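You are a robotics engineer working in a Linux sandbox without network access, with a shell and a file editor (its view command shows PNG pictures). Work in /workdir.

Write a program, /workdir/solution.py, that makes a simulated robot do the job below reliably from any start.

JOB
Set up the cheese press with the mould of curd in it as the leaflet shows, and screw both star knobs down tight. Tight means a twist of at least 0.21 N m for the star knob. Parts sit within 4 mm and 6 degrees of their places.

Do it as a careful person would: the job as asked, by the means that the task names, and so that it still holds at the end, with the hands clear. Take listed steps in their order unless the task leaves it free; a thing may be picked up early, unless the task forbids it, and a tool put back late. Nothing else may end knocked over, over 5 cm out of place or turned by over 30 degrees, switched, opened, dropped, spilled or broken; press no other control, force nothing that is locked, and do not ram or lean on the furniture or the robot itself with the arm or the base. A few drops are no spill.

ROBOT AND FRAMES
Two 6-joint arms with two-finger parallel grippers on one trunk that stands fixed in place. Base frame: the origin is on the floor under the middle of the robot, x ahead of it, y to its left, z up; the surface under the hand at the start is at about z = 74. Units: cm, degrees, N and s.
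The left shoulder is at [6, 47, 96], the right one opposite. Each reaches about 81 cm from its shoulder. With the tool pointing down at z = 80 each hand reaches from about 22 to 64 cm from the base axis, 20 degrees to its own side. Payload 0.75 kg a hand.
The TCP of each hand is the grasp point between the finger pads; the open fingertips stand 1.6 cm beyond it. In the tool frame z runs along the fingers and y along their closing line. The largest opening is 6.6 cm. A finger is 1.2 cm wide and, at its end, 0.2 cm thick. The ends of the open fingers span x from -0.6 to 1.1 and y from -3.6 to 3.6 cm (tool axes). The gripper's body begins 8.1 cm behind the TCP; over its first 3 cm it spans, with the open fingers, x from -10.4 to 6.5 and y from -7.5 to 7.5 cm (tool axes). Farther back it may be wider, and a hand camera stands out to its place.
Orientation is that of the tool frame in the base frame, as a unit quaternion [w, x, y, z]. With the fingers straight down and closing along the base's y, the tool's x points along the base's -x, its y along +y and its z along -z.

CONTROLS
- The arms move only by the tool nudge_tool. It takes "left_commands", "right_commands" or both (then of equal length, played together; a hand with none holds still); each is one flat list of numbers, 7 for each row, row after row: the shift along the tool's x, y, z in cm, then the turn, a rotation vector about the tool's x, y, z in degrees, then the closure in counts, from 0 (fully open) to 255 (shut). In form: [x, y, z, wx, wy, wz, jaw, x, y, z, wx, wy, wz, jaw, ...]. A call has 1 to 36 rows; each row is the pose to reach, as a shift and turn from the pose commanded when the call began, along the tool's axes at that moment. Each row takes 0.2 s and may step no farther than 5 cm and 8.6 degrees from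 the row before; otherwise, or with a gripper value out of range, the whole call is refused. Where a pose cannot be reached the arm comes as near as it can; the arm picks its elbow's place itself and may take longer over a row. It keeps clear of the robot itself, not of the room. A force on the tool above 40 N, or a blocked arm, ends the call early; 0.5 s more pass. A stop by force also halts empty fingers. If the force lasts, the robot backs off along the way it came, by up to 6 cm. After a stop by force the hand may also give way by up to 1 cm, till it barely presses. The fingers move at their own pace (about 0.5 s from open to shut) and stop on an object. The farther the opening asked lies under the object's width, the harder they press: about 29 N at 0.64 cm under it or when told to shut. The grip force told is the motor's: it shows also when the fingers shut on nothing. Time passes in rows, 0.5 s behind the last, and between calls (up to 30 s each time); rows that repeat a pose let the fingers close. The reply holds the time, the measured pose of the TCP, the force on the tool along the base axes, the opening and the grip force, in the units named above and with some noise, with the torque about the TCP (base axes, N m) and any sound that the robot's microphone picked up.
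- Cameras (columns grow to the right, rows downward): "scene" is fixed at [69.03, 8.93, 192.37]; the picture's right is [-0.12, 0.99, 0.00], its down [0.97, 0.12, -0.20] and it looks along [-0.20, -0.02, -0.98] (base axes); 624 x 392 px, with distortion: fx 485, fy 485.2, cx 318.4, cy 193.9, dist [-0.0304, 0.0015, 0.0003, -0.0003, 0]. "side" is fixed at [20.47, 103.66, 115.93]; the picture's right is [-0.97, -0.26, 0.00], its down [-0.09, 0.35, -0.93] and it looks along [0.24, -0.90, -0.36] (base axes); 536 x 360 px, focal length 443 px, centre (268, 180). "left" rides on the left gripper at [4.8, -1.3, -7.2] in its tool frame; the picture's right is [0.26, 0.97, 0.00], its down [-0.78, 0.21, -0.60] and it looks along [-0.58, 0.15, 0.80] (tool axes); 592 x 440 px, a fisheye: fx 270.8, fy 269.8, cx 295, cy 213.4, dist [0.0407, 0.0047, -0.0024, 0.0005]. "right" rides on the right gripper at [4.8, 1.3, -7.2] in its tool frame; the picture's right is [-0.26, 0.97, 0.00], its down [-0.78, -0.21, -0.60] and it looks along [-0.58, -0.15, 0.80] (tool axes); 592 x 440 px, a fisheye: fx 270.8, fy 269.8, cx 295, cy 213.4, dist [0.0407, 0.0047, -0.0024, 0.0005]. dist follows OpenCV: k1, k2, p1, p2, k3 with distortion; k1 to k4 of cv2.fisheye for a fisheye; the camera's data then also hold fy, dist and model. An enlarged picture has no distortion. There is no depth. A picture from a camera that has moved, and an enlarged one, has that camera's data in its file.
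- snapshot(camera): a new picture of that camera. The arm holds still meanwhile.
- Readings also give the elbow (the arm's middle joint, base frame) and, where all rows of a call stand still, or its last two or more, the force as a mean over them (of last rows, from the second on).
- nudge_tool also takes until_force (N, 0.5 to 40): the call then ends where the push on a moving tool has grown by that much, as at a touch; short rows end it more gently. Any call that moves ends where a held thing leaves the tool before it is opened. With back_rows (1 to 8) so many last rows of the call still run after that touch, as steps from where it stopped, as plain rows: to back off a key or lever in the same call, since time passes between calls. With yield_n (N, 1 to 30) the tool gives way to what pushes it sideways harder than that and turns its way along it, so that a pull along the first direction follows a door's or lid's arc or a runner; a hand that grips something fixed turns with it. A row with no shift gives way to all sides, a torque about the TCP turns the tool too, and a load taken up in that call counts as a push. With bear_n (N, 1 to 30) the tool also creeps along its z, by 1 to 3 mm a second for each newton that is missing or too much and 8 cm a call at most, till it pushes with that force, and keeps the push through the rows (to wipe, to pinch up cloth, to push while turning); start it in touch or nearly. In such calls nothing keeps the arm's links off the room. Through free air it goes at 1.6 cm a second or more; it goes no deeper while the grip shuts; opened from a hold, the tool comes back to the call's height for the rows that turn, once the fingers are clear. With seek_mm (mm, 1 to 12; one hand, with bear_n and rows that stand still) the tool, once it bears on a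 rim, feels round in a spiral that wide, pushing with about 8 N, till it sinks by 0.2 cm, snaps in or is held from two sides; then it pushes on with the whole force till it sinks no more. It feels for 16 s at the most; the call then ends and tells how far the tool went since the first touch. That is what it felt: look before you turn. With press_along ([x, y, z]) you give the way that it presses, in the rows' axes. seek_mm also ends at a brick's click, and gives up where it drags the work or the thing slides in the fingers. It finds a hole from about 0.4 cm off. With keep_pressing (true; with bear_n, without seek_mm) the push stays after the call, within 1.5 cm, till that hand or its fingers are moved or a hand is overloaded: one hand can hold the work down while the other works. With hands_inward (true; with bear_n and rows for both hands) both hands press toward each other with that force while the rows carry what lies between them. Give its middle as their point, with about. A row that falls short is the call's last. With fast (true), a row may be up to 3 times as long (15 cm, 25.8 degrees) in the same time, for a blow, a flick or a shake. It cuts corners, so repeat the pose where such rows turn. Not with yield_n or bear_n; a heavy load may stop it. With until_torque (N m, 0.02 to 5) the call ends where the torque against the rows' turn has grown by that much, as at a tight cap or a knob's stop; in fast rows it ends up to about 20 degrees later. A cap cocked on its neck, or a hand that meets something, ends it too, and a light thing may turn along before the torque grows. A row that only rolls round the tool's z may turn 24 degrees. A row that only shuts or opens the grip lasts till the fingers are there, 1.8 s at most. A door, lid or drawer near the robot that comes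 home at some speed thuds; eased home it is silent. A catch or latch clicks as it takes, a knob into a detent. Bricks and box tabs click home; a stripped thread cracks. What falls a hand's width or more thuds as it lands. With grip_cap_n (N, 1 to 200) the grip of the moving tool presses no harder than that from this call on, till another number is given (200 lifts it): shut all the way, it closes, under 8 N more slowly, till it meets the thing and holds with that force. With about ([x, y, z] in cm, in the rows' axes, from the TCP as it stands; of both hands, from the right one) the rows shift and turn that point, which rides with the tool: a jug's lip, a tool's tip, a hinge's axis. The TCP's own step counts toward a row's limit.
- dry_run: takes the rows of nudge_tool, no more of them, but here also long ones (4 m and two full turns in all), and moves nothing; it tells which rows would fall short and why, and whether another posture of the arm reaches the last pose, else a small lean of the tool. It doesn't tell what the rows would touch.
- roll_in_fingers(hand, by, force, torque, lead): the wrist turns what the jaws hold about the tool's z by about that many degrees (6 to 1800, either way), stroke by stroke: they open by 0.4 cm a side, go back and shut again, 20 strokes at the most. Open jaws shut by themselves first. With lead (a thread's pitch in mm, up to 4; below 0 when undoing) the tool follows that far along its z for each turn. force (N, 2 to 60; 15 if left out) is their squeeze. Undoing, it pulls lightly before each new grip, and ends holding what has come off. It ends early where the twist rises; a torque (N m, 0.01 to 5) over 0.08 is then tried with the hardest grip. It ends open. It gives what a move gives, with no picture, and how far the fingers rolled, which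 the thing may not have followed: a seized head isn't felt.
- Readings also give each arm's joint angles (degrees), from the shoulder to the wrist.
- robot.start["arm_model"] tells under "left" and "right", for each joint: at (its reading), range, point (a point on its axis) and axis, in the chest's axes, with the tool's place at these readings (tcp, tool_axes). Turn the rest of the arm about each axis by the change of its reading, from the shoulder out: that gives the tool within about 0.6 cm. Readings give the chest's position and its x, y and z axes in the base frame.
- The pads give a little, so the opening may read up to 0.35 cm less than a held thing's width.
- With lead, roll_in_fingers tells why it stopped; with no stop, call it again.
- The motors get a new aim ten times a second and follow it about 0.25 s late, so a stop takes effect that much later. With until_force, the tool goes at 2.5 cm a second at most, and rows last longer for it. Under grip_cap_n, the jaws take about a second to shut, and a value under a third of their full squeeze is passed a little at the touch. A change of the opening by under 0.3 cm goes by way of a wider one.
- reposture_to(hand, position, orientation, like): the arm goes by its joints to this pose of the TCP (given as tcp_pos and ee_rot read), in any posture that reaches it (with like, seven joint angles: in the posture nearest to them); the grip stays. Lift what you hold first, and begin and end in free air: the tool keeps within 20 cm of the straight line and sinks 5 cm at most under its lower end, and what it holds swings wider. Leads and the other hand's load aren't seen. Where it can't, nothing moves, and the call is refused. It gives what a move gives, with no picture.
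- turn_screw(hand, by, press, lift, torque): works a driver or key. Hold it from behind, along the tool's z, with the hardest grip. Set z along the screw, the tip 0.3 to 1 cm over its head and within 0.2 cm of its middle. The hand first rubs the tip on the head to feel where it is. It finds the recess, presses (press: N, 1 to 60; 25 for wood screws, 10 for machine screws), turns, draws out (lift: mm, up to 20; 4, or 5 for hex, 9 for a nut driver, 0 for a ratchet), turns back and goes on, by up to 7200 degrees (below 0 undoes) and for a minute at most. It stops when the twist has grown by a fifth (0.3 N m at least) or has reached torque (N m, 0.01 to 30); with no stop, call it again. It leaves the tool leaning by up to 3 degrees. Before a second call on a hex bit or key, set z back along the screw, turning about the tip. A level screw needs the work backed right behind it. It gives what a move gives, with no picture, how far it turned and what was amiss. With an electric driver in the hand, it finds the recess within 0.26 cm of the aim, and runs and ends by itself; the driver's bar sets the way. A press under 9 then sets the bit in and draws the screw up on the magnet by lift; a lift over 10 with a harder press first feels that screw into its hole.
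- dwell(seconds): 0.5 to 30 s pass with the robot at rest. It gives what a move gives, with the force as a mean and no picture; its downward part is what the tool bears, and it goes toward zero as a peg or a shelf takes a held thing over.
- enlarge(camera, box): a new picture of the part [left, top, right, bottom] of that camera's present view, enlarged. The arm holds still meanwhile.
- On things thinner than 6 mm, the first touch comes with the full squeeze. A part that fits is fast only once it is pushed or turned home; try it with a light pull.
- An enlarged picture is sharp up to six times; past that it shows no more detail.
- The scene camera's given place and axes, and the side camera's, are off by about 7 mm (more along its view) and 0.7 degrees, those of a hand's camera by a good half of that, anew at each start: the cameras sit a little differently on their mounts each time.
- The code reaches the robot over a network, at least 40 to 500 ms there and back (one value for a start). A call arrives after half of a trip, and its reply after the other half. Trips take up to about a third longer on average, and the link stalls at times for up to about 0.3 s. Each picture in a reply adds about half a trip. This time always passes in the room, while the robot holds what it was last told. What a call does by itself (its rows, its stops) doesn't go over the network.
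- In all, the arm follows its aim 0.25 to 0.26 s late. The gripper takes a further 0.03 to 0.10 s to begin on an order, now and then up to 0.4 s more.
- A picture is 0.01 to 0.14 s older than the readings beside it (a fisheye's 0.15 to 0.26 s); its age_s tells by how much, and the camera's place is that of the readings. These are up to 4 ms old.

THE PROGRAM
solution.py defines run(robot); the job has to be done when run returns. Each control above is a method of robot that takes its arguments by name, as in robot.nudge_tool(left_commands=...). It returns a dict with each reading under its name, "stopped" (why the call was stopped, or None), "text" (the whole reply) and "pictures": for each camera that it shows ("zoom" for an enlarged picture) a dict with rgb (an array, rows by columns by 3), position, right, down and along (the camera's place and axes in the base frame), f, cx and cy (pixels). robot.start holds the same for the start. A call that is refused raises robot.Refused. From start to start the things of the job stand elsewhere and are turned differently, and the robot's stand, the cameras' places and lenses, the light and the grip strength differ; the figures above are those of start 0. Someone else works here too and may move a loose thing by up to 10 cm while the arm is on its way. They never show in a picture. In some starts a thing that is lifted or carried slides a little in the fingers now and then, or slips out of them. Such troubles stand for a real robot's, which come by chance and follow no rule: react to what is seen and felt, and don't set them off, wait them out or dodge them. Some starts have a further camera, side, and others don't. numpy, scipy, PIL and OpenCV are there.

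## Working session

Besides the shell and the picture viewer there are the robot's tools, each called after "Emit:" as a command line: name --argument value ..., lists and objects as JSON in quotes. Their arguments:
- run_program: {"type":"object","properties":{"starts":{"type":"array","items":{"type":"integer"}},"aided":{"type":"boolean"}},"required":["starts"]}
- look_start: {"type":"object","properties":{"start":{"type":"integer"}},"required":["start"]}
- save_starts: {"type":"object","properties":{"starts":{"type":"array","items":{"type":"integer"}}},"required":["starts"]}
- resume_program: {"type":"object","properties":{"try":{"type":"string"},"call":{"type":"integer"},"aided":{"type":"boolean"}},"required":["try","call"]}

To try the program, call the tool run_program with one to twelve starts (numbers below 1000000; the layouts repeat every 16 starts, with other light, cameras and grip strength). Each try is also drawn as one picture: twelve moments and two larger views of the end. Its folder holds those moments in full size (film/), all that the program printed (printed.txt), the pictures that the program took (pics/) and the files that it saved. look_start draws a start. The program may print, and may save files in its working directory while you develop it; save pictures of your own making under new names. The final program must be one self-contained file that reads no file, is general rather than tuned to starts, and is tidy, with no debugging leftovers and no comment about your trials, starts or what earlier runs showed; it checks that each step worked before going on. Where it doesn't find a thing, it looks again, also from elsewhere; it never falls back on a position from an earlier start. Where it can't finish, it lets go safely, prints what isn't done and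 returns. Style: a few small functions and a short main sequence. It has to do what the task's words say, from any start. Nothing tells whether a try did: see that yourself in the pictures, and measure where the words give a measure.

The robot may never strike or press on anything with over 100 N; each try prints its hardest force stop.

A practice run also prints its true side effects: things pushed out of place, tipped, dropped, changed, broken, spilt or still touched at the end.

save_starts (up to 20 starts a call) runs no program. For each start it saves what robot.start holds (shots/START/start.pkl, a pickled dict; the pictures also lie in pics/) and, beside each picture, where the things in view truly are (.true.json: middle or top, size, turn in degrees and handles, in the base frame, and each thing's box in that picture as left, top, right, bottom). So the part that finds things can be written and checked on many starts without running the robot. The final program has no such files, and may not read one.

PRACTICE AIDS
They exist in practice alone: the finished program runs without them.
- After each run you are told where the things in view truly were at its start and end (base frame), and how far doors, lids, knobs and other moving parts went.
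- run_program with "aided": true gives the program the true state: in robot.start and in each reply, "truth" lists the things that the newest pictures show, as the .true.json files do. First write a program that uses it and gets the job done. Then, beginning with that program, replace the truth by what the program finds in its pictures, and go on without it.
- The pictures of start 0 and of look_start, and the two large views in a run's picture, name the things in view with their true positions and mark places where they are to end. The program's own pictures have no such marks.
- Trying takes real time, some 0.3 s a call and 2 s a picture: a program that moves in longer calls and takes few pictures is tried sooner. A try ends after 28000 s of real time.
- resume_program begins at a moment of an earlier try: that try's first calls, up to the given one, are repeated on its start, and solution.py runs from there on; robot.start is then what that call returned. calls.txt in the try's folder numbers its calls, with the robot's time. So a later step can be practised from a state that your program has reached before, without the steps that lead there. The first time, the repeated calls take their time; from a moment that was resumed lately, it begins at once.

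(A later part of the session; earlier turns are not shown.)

```bash
cd /workdir && cat src/d_vision.py src/e_table.py
```

```text
# ---------------------------------------------------------------- pictures

def blur(image, sigma):
    return cv2.GaussianBlur(image, (0, 0), sigma)


class View:
    """A picture, with the lens and the pose of its camera; the pose is corrected `like` that of another."""

    def __init__(self, picture, like=None):
        self.rgb = np.ascontiguousarray(picture["rgb"][..., :3])
        axes = np.array([picture["right"], picture["down"], picture["along"]]).T
        self.told = pose(picture["position"], Rotation.from_matrix(axes).as_matrix())
        self.pose = like.pose @ inv(like.told) @ self.told if like else self.told
        self.focal = np.array([picture["f"], picture.get("fy", picture["f"])])
        self.centre = np.array([picture["cx"], picture["cy"]])
        self.fisheye = picture.get("model") == "fisheye"
        self.dist = picture.get("dist", [0] * 5)
        self.size = np.array(self.rgb.shape[1::-1])

    def project(self, points):
        X, k = (points - self.pose[:3, 3]) @ self.pose[:3, :3], self.dist
        if self.fisheye:
            r = np.hypot(X[..., :1], X[..., 1:2])
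            t = np.arctan2(r, X[..., 2:])
            xy = X[..., :2] * t * np.polyval([*k[3::-1], 1], np.minimum(t * t, 2.5)) / np.maximum(r, 1e-9)
        else:
            xy = X[..., :2] / np.maximum(X[..., 2:], 1e-3)
            r2 = (xy * xy).sum(-1, keepdims=True)
            skew = np.array([k[3], k[2]])
            xy = xy * (np.polyval([k[4], k[1], k[0], 1], np.minimum(r2, 2)) + 2 * (xy @ skew)[..., None]) + r2 * skew
        return xy * self.focal + self.centre

    def shows(self, pixels, border=3):
        inside = np.all((pixels > border) & (pixels < self.size - 1 - border), -1)
        return inside & (norm(pixels - self.centre, axis=-1) < 1.15 * self.focal[0]) if self.fisheye else inside

    def frame(self, points, border=4):
        """The box of the picture that holds these points."""
        pixels = self.project(points)
        box = np.r_[pixels.min(0) - border, pixels.max(0) + border]
        return np.clip(box, 0, np.tile(self.size, 2)).astype(int).tolist()


def sample(image, pixels):
    flat = np.float32(pixels).reshape(len(pixels), -1, 2)
    return cv2.remap(image, flat, None, cv2.INTER_LINEAR, borderMode=cv2.BORDER_REPLICATE).reshape(
        pixels.shape[:-1] + image.shape[2:])


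# ---------------------------------------------------------------- fitting shapes to pictures

def visible_edges(bodies, view, others, most=450):
    """Points and directions of the edges of placed shapes that a view shows."""
    eye = view.pose[:3, 3]
    points = np.concatenate([carry(T, shape.edges[:, :3]) for shape, T in bodies])
    tangents = np.concatenate([shape.edges[:, 3:6] @ T[:3, :3].T for shape, T in bodies])
    points += np.concatenate([shape.edges[:, 6:] for shape, _ in bodies]) * unit(np.cross(tangents, points - eye))
    keep = view.shows(view.project(points)) & (norm(np.cross(tangents, unit(points - eye)), axis=1) > 0.15)
    nearness = keep / norm(points - eye, axis=1) ** 2
    keep &= np.arange(len(keep)) * 0.618 % 1 * nearness.sum() < 1.5 * most * nearness
    keep[keep] = in_sight(points[keep], eye, [*others, *[(shape, T, -0.03) for shape, T in bodies]])
    return points[keep], tangents[keep]


def edge_profiles(view, points, tangents, moves, span, detail):
    """How strongly the picture shows each edge when moved across itself, step by step.

    Also gives the steps by which each of the moves carries each edge.
    """
    pixels = view.project(points)
    along = unit(view.project(points + 0.01 * tangents) - pixels)
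    across = along[:, ::-1] * [1, -1]
    slopes = np.stack([((view.project(carry(M, points)) - pixels) * across).sum(1) for M in moves], 1) * 100
    depth = norm(points - view.pose[:3, 3], axis=1) / view.focal[0]
    step = max(0.8, detail / np.median(depth), np.percentile(norm(slopes, axis=1), 85) * span / 20)
    grid = (np.arange(-22, 23)[:, None, None] * across[:, None, None]
            + np.array([-1.5, 0, 1.5])[:, None] * along[:, None, None])
    shrink = min(1.0, 1.5 / step)
    image = np.log(np.float32(view.rgb) + 20)
    image = blur(cv2.resize(image, None, fx=shrink, fy=shrink, interpolation=cv2.INTER_AREA), 0.6 * step * shrink)
    colours = sample(image, (pixels[:, None, None] + step * grid + 0.5) * shrink - 0.5)
    mean = colours.mean(2)
    strength = norm(mean[:, 2:] - mean[:, :-2], axis=-1)
    crosswise = norm(colours[:, 1:-1, 2] - colours[:, 1:-1, 0], axis=-1) / 1.5
    strength = np.maximum(strength - 0.7 * crosswise, 0)
    return strength, slopes / step


def edge_peaks(strength):
    """For each step of a profile the nearest edge, and a score that peaks at clear edges."""
    left, mid, right = strength[:, :-2], strength[:, 1:-1], strength[:, 2:]
    rival = cv2.dilate(np.float32(mid), np.ones((1, 7)))
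    weight = np.where((mid >= left) & (mid > right) & (mid > 0.3 * rival), mid ** 2 / (mid ** 2 + 0.07 ** 2), 0)
    place = np.arange(-20, 21) + np.clip((right - left) / (2 * (2 * mid - left - right) + 1e-6), -0.5, 0.5)
    score = np.zeros_like(mid)
    nearest = np.zeros_like(mid)
    for offset in range(-3, 4):
        there = np.roll(place, offset, 1)
        value = np.roll(weight, offset, 1) * np.exp(-0.5 * ((there - np.arange(-20, 21)) / 1.2) ** 2)
        nearest = np.where(value > score, there, nearest)
        score = np.maximum(score, value)
    return score, nearest


def best_shift(score, slopes, start, span):
    """The move, in units of its spread, that lays most edges on edges of the picture."""
    rows, count = np.arange(len(score)) * 41, slopes.shape[1]
    weight = min(1.0, 150 / len(score))
    tries = RANDOM.normal(size=(1500, count)) * span / 2.5
    tries[0] = 0
    for scale in (0.12, 0.07, 0.04, 0.02, 0):
        steps = np.rint(tries @ slopes.T).astype(int)
        merit = weight * np.where(abs(steps) <= 20, score.ravel()[rows + np.clip(steps, -20, 20) + 20], 0).sum(1)
        best = tries[np.argsort(0.7 * ((tries + start) ** 2).sum(1) - merit)[:12]]
        tries = np.r_[best, np.repeat(best, 30, 0) + RANDOM.normal(size=(360, count)) * span * scale]
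    return best[0]


def settle(score, nearest, slopes, start, move):
    """Refines a move by least squares; also gives each edge's score and the move's covariance."""
    rows = np.arange(len(score))
    for _ in range(6):
        steps = slopes @ move
        index = np.clip(np.rint(steps).astype(int), -20, 20) + 20
        weight = score[rows, index] * min(1.0, 150 / len(score))
        normal = slopes.T @ (slopes * weight[:, None]) + np.eye(len(move))
        move = np.linalg.solve(normal, slopes.T @ (weight * nearest[rows, index]) - start)
    return move, score[rows, index], inv(normal)


class Fit:
    """The motion that lays the edges of some placed shapes on those in the pictures.

    `spread` says how far they may be off, along and about the axes of the pose `frame`, as six
    numbers or as a covariance; `others` lists what may stand in front of them.
    """

    def __init__(self, bodies, spread, frame, views, others=()):
        basis = np.diag(spread)[np.nonzero(spread)] if np.ndim(spread) == 1 else np.linalg.cholesky(spread).T
        moved = lambda units: frame @ motion(units @ basis) @ inv(frame)
        detail, total = max(shape.detail for shape, _ in bodies), np.zeros(len(basis))
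        self.change, self.match, self.count, self.covariance = np.eye(4), 0.0, 0, basis.T @ basis
        for span in (3, 1, 0.33, 0.1):
            placed = [(shape, self.change @ T) for shape, T in bodies]
            moves = moved(total + 0.01 * np.eye(len(basis))) @ inv(self.change)
            seen = [(view, *visible_edges(placed, view, others)) for view in views]
            found = [edge_profiles(*edges, moves, span, detail) for edges in seen if len(edges[1]) > 3]
            if not found:
                self.change, self.match, self.count = np.eye(4), 0.0, 0
                break
            strength, slopes = map(np.concatenate, zip(*found))
            score, nearest = edge_peaks(strength)
            move, scores, covariance = settle(score, nearest, slopes, total, best_shift(score, slopes, total, span))
            total = total + move
            self.change, self.match, self.count = moved(total), scores.mean(), len(scores)
            self.chance, self.covariance = score.mean(), basis.T @ covariance @ basis
            if np.percentile(norm(slopes, axis=1), 85) * span < 15:
                break
        self.pose = self.change @ bodies[0][1]


# ---------------------------------------------------------------- the table as a map

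def wood(rgb):
    r, g, b = np.moveaxis(blur(np.float32(rgb), 1.0) + 1, -1, 0)
    hue = (g - b) / np.maximum(r - b, 1)
    return (r > 90) & (r - b > 0.17 * r) & (hue > 0.25) & (hue < 0.66)


def grain(rgb, valid):
    """The fine pattern of the wood, freed of light and shade."""
    weight = np.float32(valid)
    mean = lambda image, sigma: blur(image * weight, sigma) / np.maximum(blur(weight, sigma), 1e-3)
    light = np.log(np.float32(rgb[..., 1]) + rgb[..., 2] + 20)
    detail = mean(light, 0.9) - mean(light, 4.5)
    return np.clip(detail / np.sqrt(mean(detail * detail, 9) + 0.004 ** 2), -2, 2) * weight


def from_above(view, image, corner, cells, cell):
    """The image as it lies on the table, on a grid of cells along x and y."""
    x, y = [start + cell * (4 * np.arange(-1, count // 4 + 2) + 1.5) for start, count in zip(corner, cells)]
    pixels = np.float32(view.project(np.stack(np.broadcast_arrays(x[:, None], y, TABLE), -1)))
    pixels = cv2.resize(pixels, None, fx=4, fy=4)[4:4 + cells[0], 4:4 + cells[1]]
    return cv2.remap(image, pixels, None, cv2.INTER_LINEAR)


def mosaic(views, images, corner, cells, cell):
    """Joins images made from the views; each cell comes from the view that has it most central."""
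    result, best = None, np.zeros(cells, np.float32)
    for view, image in zip(views, images):
        inner = cv2.distanceTransform(np.pad(np.ones(view.size[::-1] - 2, np.uint8), 1), cv2.DIST_L1, 3)
        inner = from_above(view, inner, corner, cells, cell)
        result = image * 0 if result is None else result
        result[inner > best] = image[inner > best]
        best = np.maximum(best, inner)
    return result


def grain_from_above(view, corner, cells, cell):
    valid = cv2.erode(np.uint8(wood(view.rgb)) * 255, np.ones((5, 5)), borderValue=0)
    rgb, valid = [from_above(view, image, corner, cells, cell) for image in (view.rgb, valid)]
    return grain(rgb, valid > 250)


def patch_offset(patch, window):
    """Where a patch of grain lies in a window, from its middle, and how sharply."""
    used = np.float32(patch != 0)
    energy = cv2.matchTemplate(window * window, used, cv2.TM_CCORR) + 0.05 * used.sum()
    fit = cv2.matchTemplate(window, patch, cv2.TM_CCORR) / np.sqrt((patch * patch).sum() * energy)
    i, j = np.unravel_index(fit.argmax(), fit.shape)
    if fit[i, j] < 0.45 or min(i, j) == 0 or max(i, j) == len(fit) - 1:
        return None
    q = fit[i - 1:i + 2, j - 1:j + 2]
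    mixed = (q[2, 0] + q[0, 2] - q[0, 0] - q[2, 2]) / 4
    curve = np.array([[2 * q[1, 1] - q[0, 1] - q[2, 1], mixed], [mixed, 2 * q[1, 1] - q[1, 0] - q[1, 2]]])
    values, vectors = np.linalg.eigh(curve)
    if values[0] < 1e-4:
        return None
    fine = np.linalg.solve(curve, np.array([q[2, 1] - q[0, 1], q[1, 2] - q[1, 0]]) / 2)
    sharpness = (vectors * np.sqrt(values * used.mean() * 4 / (1.05 - fit[i, j]))).T
    return np.array([i, j]) - len(fit) // 2 + np.clip(fine, -1.5, 1.5), sharpness


def agreed_motion(A, b, spread):
    """Solves the pairs of equations A x = b that agree; gives x, its covariance and their count."""
    prior = np.diag(1 / np.square(spread))
    AA, Ab = np.einsum("nik,nil->nkl", A, A), np.einsum("nik,ni->nk", A, b)
    picks = RANDOM.integers(0, len(A), (400, 3))
    tries = np.linalg.solve(AA[picks].sum(1) + prior, Ab[picks].sum(1)[..., None])[..., 0]
    misses = ((A @ tries.T - b[..., None]) ** 2).sum(1)
    x = tries[(np.minimum(misses, 4).sum(0) + 0.5 * (tries @ prior * tries).sum(1)).argmin()]
    for _ in range(8):
        misses = ((A @ x - b) ** 2).sum(1)
        weight = 1 / (1 + misses) ** 2
        normal = (AA * weight[:, None, None]).sum(0) + prior
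        x = np.linalg.solve(normal, weight @ Ab)
    return x, inv(normal), (misses < 2).sum()


class TableMap:
    """The wood grain as the scene camera sees it."""
    CORNER, CELLS, CELL = np.array([12.0, -72.0]), (780, 1440), 0.1

    def __init__(self, views):
        grid = self.CORNER, self.CELLS, self.CELL
        self.grain = mosaic(views, (grain_from_above(view, *grid) for view in views), *grid)

    def matches(self, view, size, reach, shrink):
        """Places on the table as the view has them, their offsets on the map and their weights."""
        eye, height = view.pose[:2, 3], view.pose[2, 3] - TABLE
        span = min(20 + 0.7 * height, 40)
        middle = (eye + 0.4 * span * view.pose[:2, 2] - self.CORNER) / self.CELL
        low, high = [np.clip(middle + k * span / self.CELL, 0, self.CELLS).astype(int) for k in (-1, 1)]
        corner = self.CORNER + low * self.CELL
        seen = grain_from_above(view, corner, high - low, self.CELL)
        known = self.grain[low[0]:high[0], low[1]:high[1]]
        if shrink > 1:
            seen, known = [blur(image, 0.6 * shrink)[::shrink, ::shrink] for image in (seen, known)]
        cell = self.CELL * shrink
        n, m = int(size / cell), int(reach / cell)
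        known, found = np.pad(known, m), []
        for i, j in itertools.product(*[range(0, count - n, n * 3 // 4) for count in seen.shape]):
            patch = seen[i:i + n, j:j + n]
            if np.count_nonzero(patch) < 0.4 * n * n:
                continue
            place = corner + (np.array([i, j]) + np.argwhere(patch).mean(0)) * cell
            match = norm(place - eye) < 4.5 * height and patch_offset(patch, known[i:i + n + 2 * m, j:j + n + 2 * m])
            if match:
                found.append((place, match[0] * cell, match[1] / cell))
        return [np.array(column) for column in zip(*found)]

    def locate(self, view, rough):
        """Corrects the pose of a view. Gives its covariance (base axes), or None and no change."""
        first = view.pose
        spread = [1.5] * 3 + [4.5] * 3 if rough else [0.5] * 3 + [1.2] * 3
        for stage in [(8, 5, 2)] * rough + [(7, 1.8, 2), (5, 0.7, 1)] + [(5, 0.4, 1)] * rough:
            found = self.matches(view, *stage)
            if not found or len(found[0]) < 6:
                view.pose = first
                return None
            places, offsets, weights = found
            rays = np.c_[places, np.full(len(places), TABLE)] - view.pose[:3, 3]
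            moves = [np.broadcast_to(axis, rays.shape) for axis in np.eye(3)]
            moves = np.stack(moves + [np.radians(np.cross(axis, rays)) for axis in np.eye(3)], -1)
            slopes = moves[:, :2] - (rays[:, :2] / rays[:, 2:])[..., None] * moves[:, 2:]
            x, covariance, count = agreed_motion(weights @ slopes, (weights @ offsets[..., None])[..., 0], spread)
            view.pose = pose(view.pose[:3, 3]) @ motion(x) @ pose(axes=view.pose[:3, :3])
        if count < 8:
            view.pose = first
            return None
        return covariance
```

```bash
cd /workdir && cat src/f_survey.py src/g_arm.py
```

```text
# ---------------------------------------------------------------- finding things

def screens(things, margin=0.05):
    return [(thing.shape, thing.pose, margin) for thing in things]


def level_spread(kind, shifted, turned, raised=0.0):
    """How far a thing that stands upright may be off."""
    return [shifted, shifted, raised, 0, 0, turned * {0: 0, 60: 3}.get(kind.period, 1)]


def colours(rgb):
    """Brightness, redness and blueness, as logarithms."""
    light = np.log(blur(np.float32(rgb), 0.8) + 20)
    return np.stack([light.mean(-1), light[..., 0] - light[..., 1], light[..., 2] - light[..., 1]], -1)


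def face_points(kind):
    """Points on the upper face of a kind of thing, and points just around it."""
    a, b, r, height = kind.face
    spacing, rim = (a + b) / 7, 0.5 + 0.04 * a
    on, around = Shape(spacing), Shape(spacing).outline(0, 0, 0, a + rim, b + rim, r + rim)
    for scale in (0.85, 0.55):
        on.outline(0, 0, 0, a * scale, b * scale, r * scale)
    place = shift(3.15, 0, height) @ turn("y", -63) if kind.name == "leaflet" else shift(z=height)
    return carry(place, on.points), carry(place, around.points)


def rest_height(kind, place, things):
    """The height of what lies under a thing."""
    for thing in things:
        x, y = carry(inv(thing.pose), np.r_[place[:2], TABLE])[:2]
        a, b, _, height = thing.kind.face
        if thing.name == "peg board" and kind.name == "washer" and np.hypot(abs(x) - 2.5, y + 0.5) < 1.5:
            return TABLE + 1.8
        if thing.name in ("peg board", "base") and kind.radius < 3 and abs(x) < a - 0.3 and abs(y) < b - 0.3:
            return TABLE + height
    return TABLE


class Survey:
    """The colours on the table, as seen from one place."""
    CORNER, CELLS, CELL = TableMap.CORNER, (390, 720), 0.2

    def __init__(self, views):
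        self.views, self.eye = views, views[0].pose[:3, 3]
        grid = self.CORNER, self.CELLS, self.CELL
        images = (colours(view.rgb) for view in views)
        images = (image - np.median(image[wood(view.rgb)], 0) for view, image in zip(views, images))
        self.colours = mosaic(views, (from_above(view, image, *grid) for view, image in zip(views, images)), *grid)

    def cells(self, points):
        """The columns and rows of the cells that show these points."""
        rays = points - self.eye
        return ((rays[..., :2] * (TABLE - self.eye[2]) / rays[..., 2:] + self.eye[:2] - self.CORNER) / self.CELL)[..., ::-1]

    def covered(self, things):
        """The cells that known things cover, and those that they cover with a face for others to stand on."""
        masks = np.zeros((2, *self.CELLS), np.uint8)
        for thing in things:
            for n, (x, y, z0, a, b, r, x1, y1, z1, a1, b1, r1, _) in enumerate(thing.shape.solids):
                points = Shape(0.5).outline(x, y, z0, a, b, r).outline(x1, y1, z1, a1, b1, r1).points
                hull = cv2.convexHull(np.int32(np.rint(self.cells(carry(thing.pose, points)))))
                cv2.fillConvexPoly(masks[int(thing.name == "peg board" or thing.name == "base" and n == 0)], hull, 1)
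        return cv2.dilate(masks[0], np.ones((5, 5))), masks[1]

    def likeness(self, colour, tolerance):
        return np.float32(np.exp(-0.25 * (((self.colours - colour) / tolerance) ** 2).sum(-1)))

    def scores(self, kind, places, headings, likeness, ground):
        """How well the kind's face covers its colour, with ground around it, at these places and headings."""
        on, around = [self.cells(carry(turn("z", headings), points) + places[:, None, None]) for points in face_points(kind)]
        score = sample(likeness, on).mean(-1) - 0.6 * sample(likeness, around).mean(-1)
        return score if kind.name == "leaflet" else score * np.minimum(0.4 + sample(ground, around).mean(-1), 1)

    def guesses(self, kind, things):
        """Poses at which the colours suggest such a thing, the likeliest first, with their scores."""
        hidden, support = self.covered(things)
        table = self.likeness((-0.08, 0, -0.03), (0.19, 0.08, 0.08))
        likeness = self.likeness(kind.colour, np.array([0.28, 0.06, 0.08]) + abs(np.array(kind.colour)) * [0.1, 0.18, 0.2])
        likeness = np.maximum(likeness - table, 0) * ((hidden == 0) & ((support == 0) | (kind.radius < 3)))
        ground = np.maximum(table, hidden | support)
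        size = min(kind.face[:2])
        stride = int(np.clip(size, 1, 5))
        cells = np.argwhere(blur(likeness, size * 2)[::stride, ::stride] > 0.2) * stride
        middle = face_points(kind)[0].mean(0)
        share = 1 - middle[2] / (self.eye[2] - TABLE)
        places = self.eye[:2] + (self.CORNER + cells * self.CELL - self.eye[:2]) * share - middle[:2]
        places = np.c_[places, np.full(len(places), TABLE)][(places[:, 0] > 17) & (abs(places[:, 1]) < 68)]
        headings = np.arange(-24, 25, 4) if kind.name == "leaflet" else np.arange(0, 180 if kind.period > 60 else 1, 6)
        if not len(places):
            return
        scores = np.concatenate([self.scores(kind, part, headings, likeness, ground)
                                 for part in np.array_split(places, len(places) // 200 + 1)])
        while scores.max() > 0.15:
            i, j = np.unravel_index(scores.argmax(), scores.shape)
            score, place = scores[i, j], places[i].copy()
            scores[norm(places - place, axis=1) < size + 1] = 0
            lift = rest_height(kind, place, things) - TABLE
            place += lift * (self.eye - place) / (self.eye - place)[2]
            yield pose(place) @ turn("z", headings[j]), score

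    def find(self, kind, things):
        """The likeliest thing of a kind that is not among the known things, or None."""
        found = []
        for guess, score in itertools.islice(self.guesses(kind, things), 4):
            if found and score < 0.6 * found[0][1]:
                break
            spins = {60: (0, 20, 40), 360: (0, 180) if kind.name == "peg board" else (0,)}.get(kind.period, (0,))
            spread = level_spread(kind, 0.4 + 0.08 * kind.shape.half[2], 3)
            for spin in spins:
                fit = Fit([(kind.shape, guess @ turn("z", spin))], spread, guess, self.views, screens(things))
                found.append((score + fit.match, score, fit))
        _, score, fit = max(found, key=lambda entry: entry[0], default=(0, 0, None))
        self.last = [(round(float(s), 2), round(float(f.match), 2)) for _, s, f in found]
        return Thing(kind, fit.pose) if fit and fit.match > 0.4 else None


# ---------------------------------------------------------------- the arms

UPPER_ARM, ELBOW_OFFSET, FOREARM = 30.0, 6.0, 30.0
LOWEST = np.array([-170, -100, 24, -168, 16, -170])
HIGHEST = np.array([170, 70, 160, 168, 122, 170])
OPEN = 6.6
DOWN = turn("y", 180)


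def tool(place, yaw, lean=0):
    """A pose of the tool that points down and leans its tip out along yaw."""
    return pose(place) @ turn("z", yaw) @ turn("y", -np.asarray(lean)) @ DOWN


def slack(joints):
    """How far the joints stay from their limits, and the wrist from lying straight."""
    return np.minimum(joints - LOWEST, HIGHEST - joints).min(-1)


class Linkage:
    """The kinematics of one arm as drawn."""

    def __init__(self, shoulder):
        self.shoulder = np.asarray(shoulder)
        self.mirror = np.array([1, 0, 0, 1, 0, 1]) * (-np.sign(shoulder[1]) - 1) + 1

    def frames(self, joints):
        """The poses of the elbow, whose x runs along the forearm, and of the tool."""
        q = np.moveaxis(joints * self.mirror, -1, 0)
        elbow = (pose(self.shoulder) @ turn("z", q[0]) @ turn("y", q[1])
                 @ shift(ELBOW_OFFSET, 0, UPPER_ARM) @ turn("y", q[2] - 90))
        wrist = elbow @ shift(FOREARM) @ turn("x", q[3]) @ turn("y", q[4]) @ turn("x", q[5])
        return elbow, wrist @ turn("y", 90) @ shift(z=HAND)

    def forward(self, joints):
        return self.frames(joints)[1]

    def inverse(self, T):
        x, y, z = np.moveaxis(T[..., :3, 3] - HAND * T[..., :3, 2] - self.shoulder, -1, 0)
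        reach, upper = np.sqrt(x * x + y * y + z * z), np.hypot(UPPER_ARM, ELBOW_OFFSET)
        angle = lambda y, x: np.degrees(np.arctan2(y, x))
        corner = lambda a, b: np.degrees(np.arccos(np.clip((a * a + reach ** 2 - b * b) / (2 * a * reach), -1, 1)))
        yaw, rise = angle(y, x), angle(z, np.hypot(x, y))
        lift = 90 - rise - corner(upper, FOREARM) - angle(ELBOW_OFFSET, UPPER_ARM)
        pitch = corner(FOREARM, upper) - rise
        H = turn("y", -pitch) @ turn("z", -yaw) @ T @ turn("y", -90)
        wrist = (angle(H[..., 1, 0], -H[..., 2, 0]), angle(np.hypot(H[..., 1, 0], H[..., 2, 0]), H[..., 0, 0]),
                 angle(H[..., 0, 1], H[..., 0, 2]))
        return np.stack([yaw, lift, pitch + 90 - lift, *wrist], -1) * self.mirror

    def lead(self, joints, way):
        """How far the commands must run ahead of joints that move this way, for friction and weight."""
        elbow, T = self.frames(joints + np.r_[np.zeros((1, 6)), np.eye(6)])
        height = (elbow @ [8.6, 0, 0, 1.22] + T @ [-1.3, 0, -6.8, 0.65])[:, 2]
        load = 5.6 * (height[0] - height[1:])
        friction = np.array([0.16, 0.0, 0.2, 0.22, 0.22, 0.2]) + abs(load) * [0, 0.185, 0.12, 0.1, 0.1, 0]
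        return way * friction - load * [0, 0.22, 0.09, 0.2, 0.2, 0]


class Calibration:
    """Learns from located pictures where the tool truly is for given joint readings."""
    SPREAD = np.r_[[1.5] * 3, [0.7, 0.7, 1.0], [3.0] * 6, [0.1] * 3, [0.3] * 3]

    def __init__(self, linkage):
        self.linkage, self.errors = linkage, np.zeros(18)
        self.joints, self.poses, self.noise = np.zeros((0, 6)), np.zeros((0, 4, 4)), np.zeros((0, 6))
        self.weights = np.zeros((0, 6))

    def rigid(self, joints, errors):
        return self.stand(errors) @ self.linkage.forward(joints + errors[6:12]) @ motion(errors[12:])

    @staticmethod
    def stand(errors):
        return shift(45, 0, TABLE) @ motion(errors[:6]) @ shift(-45, 0, -TABLE)

    def likeness(self, joints):
        return np.exp(-0.5 * ((joints[..., None, :] - self.joints) ** 2).sum(-1) / 30 ** 2)

    def add(self, joints, T, noise):
        self.joints, self.poses, self.noise = [np.r_[old[-59:], [new]] for old, new in
                                               zip((self.joints, self.poses, self.noise), (joints, T, noise))]
        misses = lambda errors: between(self.rigid(self.joints, errors), self.poses)
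        local = np.array([0.1] * 3 + [0.2] * 3)
        costs = lambda errors: np.r_[(misses(errors) / np.hypot(self.noise, local)).ravel(), errors / self.SPREAD]
        self.errors = least_squares(costs, self.errors, loss="soft_l1", max_nfev=6).x
        age = 1 - 0.5 ** np.arange(len(self.joints))[::-1, None]
        noise = (self.noise / local) ** 2 + 0.6 * age
        self.weights = np.stack([np.linalg.solve(self.likeness(self.joints) + np.diag(n), m)
                                 for n, m in zip(noise.T, misses(self.errors).T)], 1)

    def forward(self, joints):
        return self.rigid(joints, self.errors) @ motion(self.likeness(joints) @ self.weights)

    def frames(self, joints):
        return self.stand(self.errors) @ self.linkage.frames(joints + self.errors[6:12])[0], self.forward(joints)

    def rough_inverse(self, T):
        return self.linkage.inverse(inv(self.stand(self.errors)) @ T @ inv(motion(self.errors[12:]))) - self.errors[6:12]

    def inverse(self, T):
        return self.rough_inverse(T @ motion(-self.likeness(self.rough_inverse(T)) @ self.weights))


def spaced(poses, pace):
    """Picks rows out of a dense way of poses, setting out and ending gently."""
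    steps = between(poses[:-1], poses[1:])
    way = np.r_[0, np.cumsum(np.maximum(norm(steps[:, :3], axis=1) / 4.2, norm(steps[:, 3:], axis=1) / 7.5))]
    count = int(way[-1] / pace + 0.8) + 1
    speeds = np.minimum(1, 0.55 + 0.45 * np.minimum(np.arange(count), np.arange(count)[::-1]))
    return np.interp(np.cumsum(speeds) / speeds.sum() * way[-1], way + 1e-9 * np.arange(len(way)), np.arange(len(way)))


class Arm:
    """One arm, moved in true poses."""

    def __init__(self, robot, side):
        self.robot, self.side = robot, side
        self.linkage = Linkage(np.add(robot.start["arm_model"][side]["point"][1], robot.start["chest position"]))
        self.calibration = Calibration(self.linkage)
        self.read(robot.start)
        self.command, self.jaw = self.reading, 0.0
        self.mount = inv(self.reading) @ View(robot.start["pictures"][side]).pose
        self.trim, self.load, self.taken = np.zeros((2, 6)), None, None

    def read(self, reply):
        w, x, y, z = reply[self.side + "_ee_rot"]
        self.reading = pose(reply[self.side + "_tcp_pos"], Rotation.from_quat([x, y, z, w]).as_matrix())
        self.joints = np.delete(reply[self.side + "_joint angles"], 2)
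        self.width, self.grip = reply[self.side + "_width"], reply[self.side + "_finger_force"]
        self.reply = reply

    @property
    def pose(self):
        return self.calibration.forward(self.joints)

    def send(self, commands, **options):
        """Plays commanded poses as rows; tells whether they ran to their end."""
        for first in range(0, len(commands), 36):
            rows = between(self.command, commands[first:first + 36])
            rows = np.c_[rows, np.full(len(rows), self.jaw)].ravel().tolist()
            self.read(self.robot.nudge_tool(**{self.side + "_commands": rows}, **options))
            self.command = commands[first:first + 36][-1]
            if self.reply["stopped"]:
                self.command = self.reading
                return False
        return True

    def rest(self, rows=2, **options):
        return self.send(np.array([self.command] * rows), **options)

    def open_to(self, width, **options):
        self.jaw = float(np.clip(255 * (1 - width / OPEN), 0, 255))
        self.rest(2, **options)

    def anchor(self):
        """Makes the commanded pose known, in free air."""
        T = self.linkage.forward(self.joints + self.linkage.lead(self.joints, 0))
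        x, y, z, w = Rotation.from_matrix(T[:3, :3]).as_quat().tolist()
        self.read(self.robot.reposture_to(hand=self.side, position=T[:3, 3].tolist(), orientation=[w, x, y, z],
                                          like=np.insert(self.joints, 2, 0).tolist()))
        self.command = T

    def follow(self, path, pace=1.0, free=True, rest=1, **options):
        """Moves along a dense path of joint angles, with commands that make up for friction."""
        path = np.r_[[self.joints], path]
        index = spaced(self.linkage.forward(path), pace)
        path = np.stack([np.interp(np.r_[0, index], np.arange(len(path)), column) for column in path.T], 1)
        lead, commands = self.linkage.inverse(self.command) - self.joints, []
        for k in range(1, len(path)):
            change = path[min(k + 1, len(path) - 1)] - path[k - 1] if len(path) > 4 else path[-1] - path[0]
            moving, way = abs(change) > 0.07, np.sign(change)
            trim = np.where(way > 0, *self.trim)
            lead = np.where(moving, self.linkage.lead(path[k], way) + trim, lead)
            commands.append(path[k] + lead)
        commands = fill_in(self.command, self.linkage.forward(np.array(commands + commands[-1:] * rest)))
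        if not self.send(commands, **options):
            return False
        if free:
            miss = np.clip(path[-1] - self.joints, -0.6, 0.6) * moving
            self.trim = np.clip(self.trim + 0.3 * miss * [way > 0, way < 0], -1, 1)
        return True

    def line(self, goal, start=None):
        """The joint angles along the straight way to a pose."""
        start = self.pose if start is None else start
        step = between(start, goal)
        count = int(max(norm(step[:3]), norm(step[3:]) / 2)) + 2
        return self.calibration.inverse(start @ motion(np.linspace(0, 1, count)[1:, None] * step))

    def move(self, goal, pace=1.0, **options):
        path = self.line(goal)
        if slack(path).min() < -6:
            raise Trouble("a pose is out of reach")
        return self.follow(path, pace, **options)

    def miss(self, goal, point=np.eye(4)):
        """The shift and turn, along the base axes, that a point of the tool lacks to the goal."""
        here, there = self.pose @ point, goal @ point
        return as_step(pose(there[:3, 3] - here[:3, 3], there[:3, :3] @ here[:3, :3].T))

    def settle(self, goal, point=np.eye(4), level=0.07, height=0.25):
        """Takes out what friction has left of the way to a pose."""
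        for _ in range(7):
            miss = self.miss(goal, point)
            if abs(miss[2]) > height or norm(miss[3:]) > 2:
                self.move(goal, 0.5, free=False)
            elif norm(miss[:2]) > level:
                self.send(np.array([shift(*0.9 * miss[:2]) @ self.command] * 2))
            else:
                return


def fill_in(start, poses):
    """Adds poses wherever a step is too long for one row."""
    result = []
    for before, after in zip([start, *poses], poses):
        step = between(before, after)
        count = int(max(norm(step[:3]) / 4.9, norm(step[3:]) / 8.4)) + 1
        result += [before @ motion(step * (k + 1) / count) for k in range(count)]
    return np.array(result)
```

```bash
cd /workdir && cat src/h_room.py src/i_plan.py src/j_skills.py
```

```text
# ---------------------------------------------------------------- the room

WANTED = ["leaflet", "peg board", "draining grid", "follower", "whey pan", "cross bar", "mould", "pressing block",
          "star knob", "star knob", "washer", "washer", "spring", "spring"]


class Room:
    """The arms, the things around them, and the looks that keep their poses known."""

    def __init__(self, robot):
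        self.robot, self.things = robot, []
        self.arms = [Arm(robot, side) for side in ("left", "right")]
        self.scene = View(robot.start["pictures"]["scene"])
        for arm in self.arms:
            self.fit_mount(arm)
            arm.anchor()
            arm.move(shift(z=max(0, 106 - arm.pose[2, 3])) @ arm.pose)
            self.park(arm)
        views = self.level_scene()
        self.map = TableMap(views)
        self.survey(views)
        for arm in self.arms:
            self.calibrate(arm)

    def named(self, name):
        return [thing for thing in self.things if thing.name == name]

    def zoom(self, camera, view, points):
        return View(self.robot.enlarge(camera=camera, box=view.frame(points))["pictures"]["zoom"], like=view)

    def tiles(self):
        """Enlarged pictures of the scene camera that cover the work top."""
        xs, ys = np.linspace(18, 84, 3), np.linspace(-64, 66, 4)
        return [self.zoom("scene", self.scene, np.array([[x, y, TABLE] for x in xs[i:i + 2] for y in ys[j:j + 2]]))
                for i in range(2) for j in range(3)]

    def level_scene(self):
        """Finds the base, and corrects the scene camera's pose so that the base stands upright on the table."""
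        for _ in range(3):
            views = self.tiles()
            self.base = Survey(views).find(KINDS["base"], [])
            if self.base:
                close = self.zoom("scene", self.scene, carry(self.base.pose, BASE.points))
                fit = Fit([(BASE, self.base.pose)], [0.3, 0.3, 1, 0.8, 0.8, 0.5], self.base.pose, [close] + views)
                self.base.pose = shift(*fit.pose[:2, 3], TABLE) @ turn("z", heading(fit.pose))
                for view in views + [self.scene]:
                    view.pose = self.base.pose @ inv(fit.pose) @ view.pose
                self.things = [self.base]
                return views
        raise Trouble("the base of the press was not found")

    def survey(self, views=None):
        """Finds anew all things that are not in the press."""
        if not views:
            for arm in self.arms:
                self.park(arm)
        survey, wanted = Survey(views or self.tiles()), list(WANTED)
        self.things = [thing for thing in self.things if thing.seated]
        for thing in self.things[1:]:
            wanted.remove(thing.name)
        for name in wanted:
            self.things += filter(None, [survey.find(KINDS[name], self.things)])

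    def fit_mount(self, arm):
        """Finds from its picture of the fingers where a hand camera truly sits."""
        view = View(self.robot.start["pictures"][arm.side])
        fit = Fit([(finger_shape(arm.width), arm.reading)], [0.3, 0.3, 0.3, 0, 0, 0], arm.reading, [view])
        arm.mount = inv(fit.pose) @ view.pose

    def calibrate(self, arm):
        """Learns the errors of an arm from looks in a few postures high over the table."""
        k = np.sign(arm.linkage.shoulder[1])
        for x, y, z, yaw, lean in ((36, 40, 108, 30, -10), (40, 15, 108, -80, 0), (62, 25, 106, -15, 25)):
            self.travel(arm, tool((x, k * y, z), k * yaw, lean))
            self.look(arm)
        self.park(arm)

    def obstacles(self, arm):
        return [thing for thing in self.things if not arm.load or thing is not arm.load[0]]

    def travel(self, arm, goal):
        self.go(arm, arm.calibration.inverse(goal))

    def go(self, arm, joints):
        if abs(joints - arm.joints).max() > 3:
            path = route(arm, joints, round(arm.width + 0.1, 1), self.obstacles(arm), arm.load)
            if not arm.follow(path, 0.7 if arm.load else 0.9):
                raise Trouble("the arm met something on its way")

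    def park(self, arm):
        k = np.sign(arm.linkage.shoulder[1])
        self.go(arm, arm.linkage.inverse(tool((30, k * 70, 108), k * 44)))

    def hiding(self, arm, things):
        """What may hide these things from the hand camera."""
        if arm.load:
            arm.load[0].pose = arm.pose @ arm.load[1]
        others = screens([thing for thing in self.things if thing not in things
                          and norm(thing.pose[:2, 3] - arm.pose[:2, 3]) < 25 + thing.kind.radius], 0.1)
        return others + [(finger_shape(round(arm.width, 1)), arm.pose, 0.1)]

    def look(self, arm, at_press=False):
        """Takes a picture with the hand camera and learns from it where the hand truly is."""
        arm.rest()
        view = View(self.robot.snapshot(camera=arm.side)["pictures"][arm.side])
        view.pose = arm.pose @ arm.mount
        known = len(arm.calibration.joints) > 2
        covariance = self.map.locate(view, rough=False) if known else None
        if covariance is None:
            covariance = self.map.locate(view, rough=True)
        if at_press:
            covariance = self.fit_press(arm, view, covariance)
        if covariance is not None:
            noise = np.sqrt(np.diag(covariance).reshape(2, 3).mean(1)).repeat(3) + ([0.01] * 3 + [0.03] * 3)
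            arm.calibration.add(arm.joints, view.pose @ inv(arm.mount), noise)
        view.pose = arm.pose @ arm.mount
        return view

    def fit_press(self, arm, view, covariance):
        """Follows the press if it has moved, and refines the view's pose by it."""
        press = [thing for thing in self.things if thing.seated]
        others = self.hiding(arm, [self.base])
        if covariance is None:
            covariance = np.diag([0.3] * 3 + [0.6] * 3) ** 2
        else:
            fit = Fit([(BASE, self.base.pose)], [0.2, 0.2, 0, 0, 0, 0.5], self.base.pose, [view], others)
            if fit.match > 0.5 and norm(between(self.base.pose, fit.pose) * [1, 1, 0, 0, 0, 0.2]) > 0.12:
                for thing in press:
                    thing.pose = fit.change @ thing.pose
        spread = 2 * covariance + np.diag([0.05] * 3 + [0.03] * 3) ** 2
        fit = Fit([(BASE, self.base.pose)], spread, pose(view.pose[:3, 3]), [view], others)
        view.pose = inv(fit.change) @ view.pose
        return fit.covariance

    def close_up(self, arm, view, thing):
        """The view, and an enlarged part of it if the thing is small."""
        points = carry(thing.pose, thing.shape.points)
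        if thing.kind.radius > 3 or not view.shows(view.project(points)).all():
            return [view]
        return [self.zoom(arm.side, view, np.r_[points + 0.4, points - 0.4])]

    def refit(self, arm, view, thing, spread):
        """Measures the pose of a thing that stands free; tells whether it was seen."""
        fit = Fit([(thing.shape, thing.pose)], spread, thing.pose, self.close_up(arm, view, thing), self.hiding(arm, [thing]))
        if fit.match > 0.45:
            thing.pose = fit.pose
        return fit.match > 0.45

    def measure_grip(self, arm, view):
        """Measures how the held thing lies in the fingers, where it may have slid; tells whether it was seen."""
        thing, others = arm.load[0], self.hiding(arm, [arm.load[0]])
        views, expected = self.close_up(arm, view, thing), arm.pose @ arm.taken
        pads = upright(arm.pose @ shift(PAD_X, 0, TIP - thing.kind.beyond) @ DOWN)
        fit, slid = [Fit([(thing.shape, expected)], spread, pads, views, others)
                     for spread in ([0.12, 0.08, 0.2, 1, 2, 1], [0.4, 0.1, 0.7, 2, 7, 2])]
        if slid.match > max(fit.match + 0.08, 0.45):
            fit, arm.taken = slid, inv(arm.pose) @ slid.pose
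        if fit.match > 0.45:
            thing.pose, arm.load = fit.pose, (thing, inv(arm.pose) @ fit.pose)
        return fit.match > 0.45


# ---------------------------------------------------------------- planning

LEANS = np.arange(-70, 71, 5)
PAD_X, TIP = 0.35, 1.6
HOVER = 6.0
EXITS = [(0, 4), (0, 9), (4, 6), (0, 15), (5, 12), (10, 8), (0, 22), (8, 18), (16, 12), (10, 27), (20, 20), (20, 30)]


def opening(kind):
    """How wide the fingers stand before they take such a thing."""
    return round(min(kind.thick + 1.6, OPEN), 1)


def leeway(arm, joints, width, things, load=None):
    """For each posture, the gaps around the fingers, the palm, the forearm and the load."""
    elbows, tools = arm.calibration.frames(joints)
    bodies = [(finger_shape(width), tools), (palm_shape(width, arm.side), tools), (FOREARM_SHAPE, elbows)]
    gaps = []
    for shape, poses in bodies + ([(load[0].shape, tools @ load[1])] if load else []):
        around = [clearance(shape, poses, other, place, 3.0) for other, place, _ in [*screens(things), (STAND, shift(z=TABLE), 0)]]
        gaps.append(np.min(around + [carry(poses, shape.probes)[..., 2].min(1) - TABLE], 0))
    return np.array(gaps).T


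def dense(a, b):
    return np.linspace(a, b, int(abs(b - a).max() / 1.5) + 2)[1:]


def exits(arm, joints):
    """Straight paths that lead up and away from a posture; the first one stays there."""
    T, paths = arm.calibration.forward(joints), [joints[None]]
    backs = [unit((arm.linkage.shoulder - T[:3, 3]) * [1, 1, 0])] + [-unit(T[:3, 2] * [1, 1, 0])] * int(slant(T) < 170)
    for offset in sorted({tuple(back * a + [0, 0, b]) for back in backs for a, b in EXITS}):
        path = np.r_[[joints], arm.line(pose(offset) @ T, T)]
        if slack(path).min() > min(0, slack(joints)) - 0.1:
            paths.append(path)
    return paths


def route(arm, goal, width, things, load=None):
    """A clear path of joint angles to a posture: straight out, across, and straight in."""
    ends = np.array([arm.joints, goal])
    places, given = arm.calibration.forward(ends)[:, :3, 3], leeway(arm, ends, width, things, load)
    outs, ins = exits(arm, ends[0]), exits(arm, ends[1])

    @lru_cache(maxsize=None)
    def spare(i, j):
        path = outs[i] if j is None else ins[j] if i is None else dense(outs[i][-1], ins[j][-1])
        tools = arm.calibration.forward(path[::-2])
        if load and (tools @ load[1])[:, 2, 2].min() < 0.9:
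            return -np.inf
        growth = 0.03 if None in (i, j) else 0.25
        away = norm(tools[:, None, :3, 3] - places, axis=-1)[..., None]
        need = np.minimum((0.7 * np.minimum(given, 2) - 0.1 + growth * away).min(1), 2.5)
        return (leeway(arm, path[::-2], width, things, load) - need).min()

    length = lambda i, j: norm(np.diff([ends[0], outs[i][-1], ins[j][-1], ends[1]], axis=0) * [2, 2, 1.5, 0.5, 1, 0.3], axis=1).sum()
    ways = sorted(itertools.product(range(len(outs)), range(len(ins))), key=lambda way: length(*way))
    for allowed in (0, -0.4, -0.8):
        for i, j in ways:
            if spare(i, None) > allowed and spare(None, j) > allowed and spare(i, j) > allowed:
                return np.r_[outs[i], dense(outs[i][-1], ins[j][-1]), ins[j][::-1]]
    raise Trouble("no clear way was found")


def grips(kind):
    """The poses of the tool in which it may hold such a thing, and their leans."""
    x, y, z, spin = kind.holds.T
    poses = (shift(x, y, z) @ turn("z", spin))[:, None] @ tool((0, 0, 0), 0, LEANS) @ shift(-PAD_X, 0, kind.beyond - TIP)
    return poses.reshape(-1, 4, 4), np.tile(LEANS, len(x))


class Visits:
    """How well an arm can take or leave a thing at some poses, each with each of its grips."""

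    def __init__(self, arm, thing, places, rise, things, swing=0):
        self.arm, self.thing, self.places, self.things = arm, thing, places, things
        moves = [shift(z=height) for height in np.linspace(0, rise, 3)]
        moves += [turn("z", k * swing) for k in SIDES if swing]
        poses = places[:, None, None] @ np.array(moves) @ grips(thing.kind)[0][:, None]
        self.joints = arm.calibration.rough_inverse(poses)
        spare = slack(self.joints).min(-1)
        smooth = abs(self.joints - self.joints[:, :, :1]).max((-1, -2)) < 45 + 2 * swing
        self.costs = np.where((spare > 0) & smooth, np.maximum(12 - spare, 0) ** 2 / 6, np.inf)
        self.checked = np.isinf(self.costs)

    def check(self, place, grip):
        """Adds the cost of tight clearances to an entry and its equals; tells whether that was news."""
        if self.checked[place, grip]:
            return False
        others = [thing for thing in self.things if thing is not self.thing]
        joints, width = self.joints[place, grip], opening(self.thing.kind)
        gaps = leeway(self.arm, joints, width, others + [Thing(self.thing.kind, self.places[place])]).min(0)
        equal = abs(self.joints[:, :, 0] - joints[0]).max(-1) < 0.01
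        self.checked |= equal
        self.costs[equal] += np.maximum([0.5, 1.3, 2.5] - gaps, 0) @ [40, 30, 15] if all(gaps > [0.05, 0.35, 1]) else np.inf
        return True


class Plan:
    """The best way for one arm to carry a thing to a pose: the grip and the heading there."""

    def __init__(self, arm, thing, goal, rise, things, swing=0):
        self.arm, self.thing, self.rise, self.cost = arm, thing, rise, np.inf
        poses, leans = grips(thing.kind)
        goals = goal @ turn("z", np.arange(0, 360, 180 if thing.kind.period == 180 else 15))
        start = Visits(arm, thing, thing.pose[None], HOVER, things)
        if np.isinf(start.costs).all():
            return
        end = Visits(arm, thing, goals, rise, things, swing)
        effort = abs(leans) * 0.5 + 0.02 * norm(end.joints[:, :, 0] - start.joints[:, :, 0], axis=-1)
        for _ in range(600):
            costs = effort + start.costs + end.costs
            place, grip = np.unravel_index(costs.argmin(), costs.shape)
            if np.isinf(costs[place, grip]):
                return
            if not start.check(0, grip) and not end.check(place, grip):
                self.cost, self.grip, self.goal, self.lean = costs[place, grip], poses[grip], goals[place], leans[grip]
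                return


# ---------------------------------------------------------------- handling

def lift(arm, height, pace=0.5):
    arm.move(shift(z=height) @ arm.pose, pace)


def pick(room, plan):
    """Takes a thing from where it stands and measures how it lies in the fingers."""
    arm, thing = plan.arm, plan.thing
    for other in room.arms:
        if other is not arm:
            room.park(other)
    arm.open_to(opening(thing.kind))
    room.travel(arm, shift(z=HOVER) @ thing.pose @ plan.grip)
    if not room.refit(arm, room.look(arm), thing, level_spread(thing.kind, 0.4, 2, 0.05)):
        raise Trouble(f"the {thing.name} is not where it was")
    goal = thing.pose @ plan.grip
    arm.move(shift(z=2.2) @ goal, 0.5)
    arm.settle(shift(z=2.2) @ goal, level=0.15, height=0.5)
    arm.move(goal, 0.3)
    arm.settle(goal, level=0.1)
    grip = inv(arm.pose) @ thing.pose
    arm.open_to(0, grip_cap_n=200)
    if abs(arm.width - thing.kind.thick + 0.1) > 0.6:
        raise Trouble(f"the {thing.name} is not in the fingers")
    arm.taken = shift(y=(inv(plan.grip) - grip)[1, 3]) @ grip
    arm.load = thing, arm.taken
    lift(arm, HOVER)
    if not room.measure_grip(arm, room.look(arm)):
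        raise Trouble(f"the {thing.name} is not seen in the fingers")


def put(room, plan, goal, entry):
    """Lowers the held thing to its goal, which it meets `entry` above its seat."""
    arm, thing = plan.arm, plan.thing
    aim = lambda height: shift(z=height) @ goal() @ inv(arm.load[1])
    room.travel(arm, aim(plan.rise))
    room.measure_grip(arm, room.look(arm, True))
    arm.move(aim(entry + 0.6), 0.4)
    arm.settle(aim(entry + 0.6), arm.load[1], height=0.3)
    room.measure_grip(arm, room.look(arm, True))
    arm.settle(aim(entry + 0.6), arm.load[1], height=0.3)
    arm.move(aim(-0.4), 0.2, free=False)
    room.measure_grip(arm, room.look(arm, True))
    arm.open_to(opening(thing.kind))
    arm.load = None
    lift(arm, plan.rise)
    room.refit(arm, room.look(arm, True), thing, [0.2, 0.2, 0.3, 1, 1, 1])
    thing.seated = True
```

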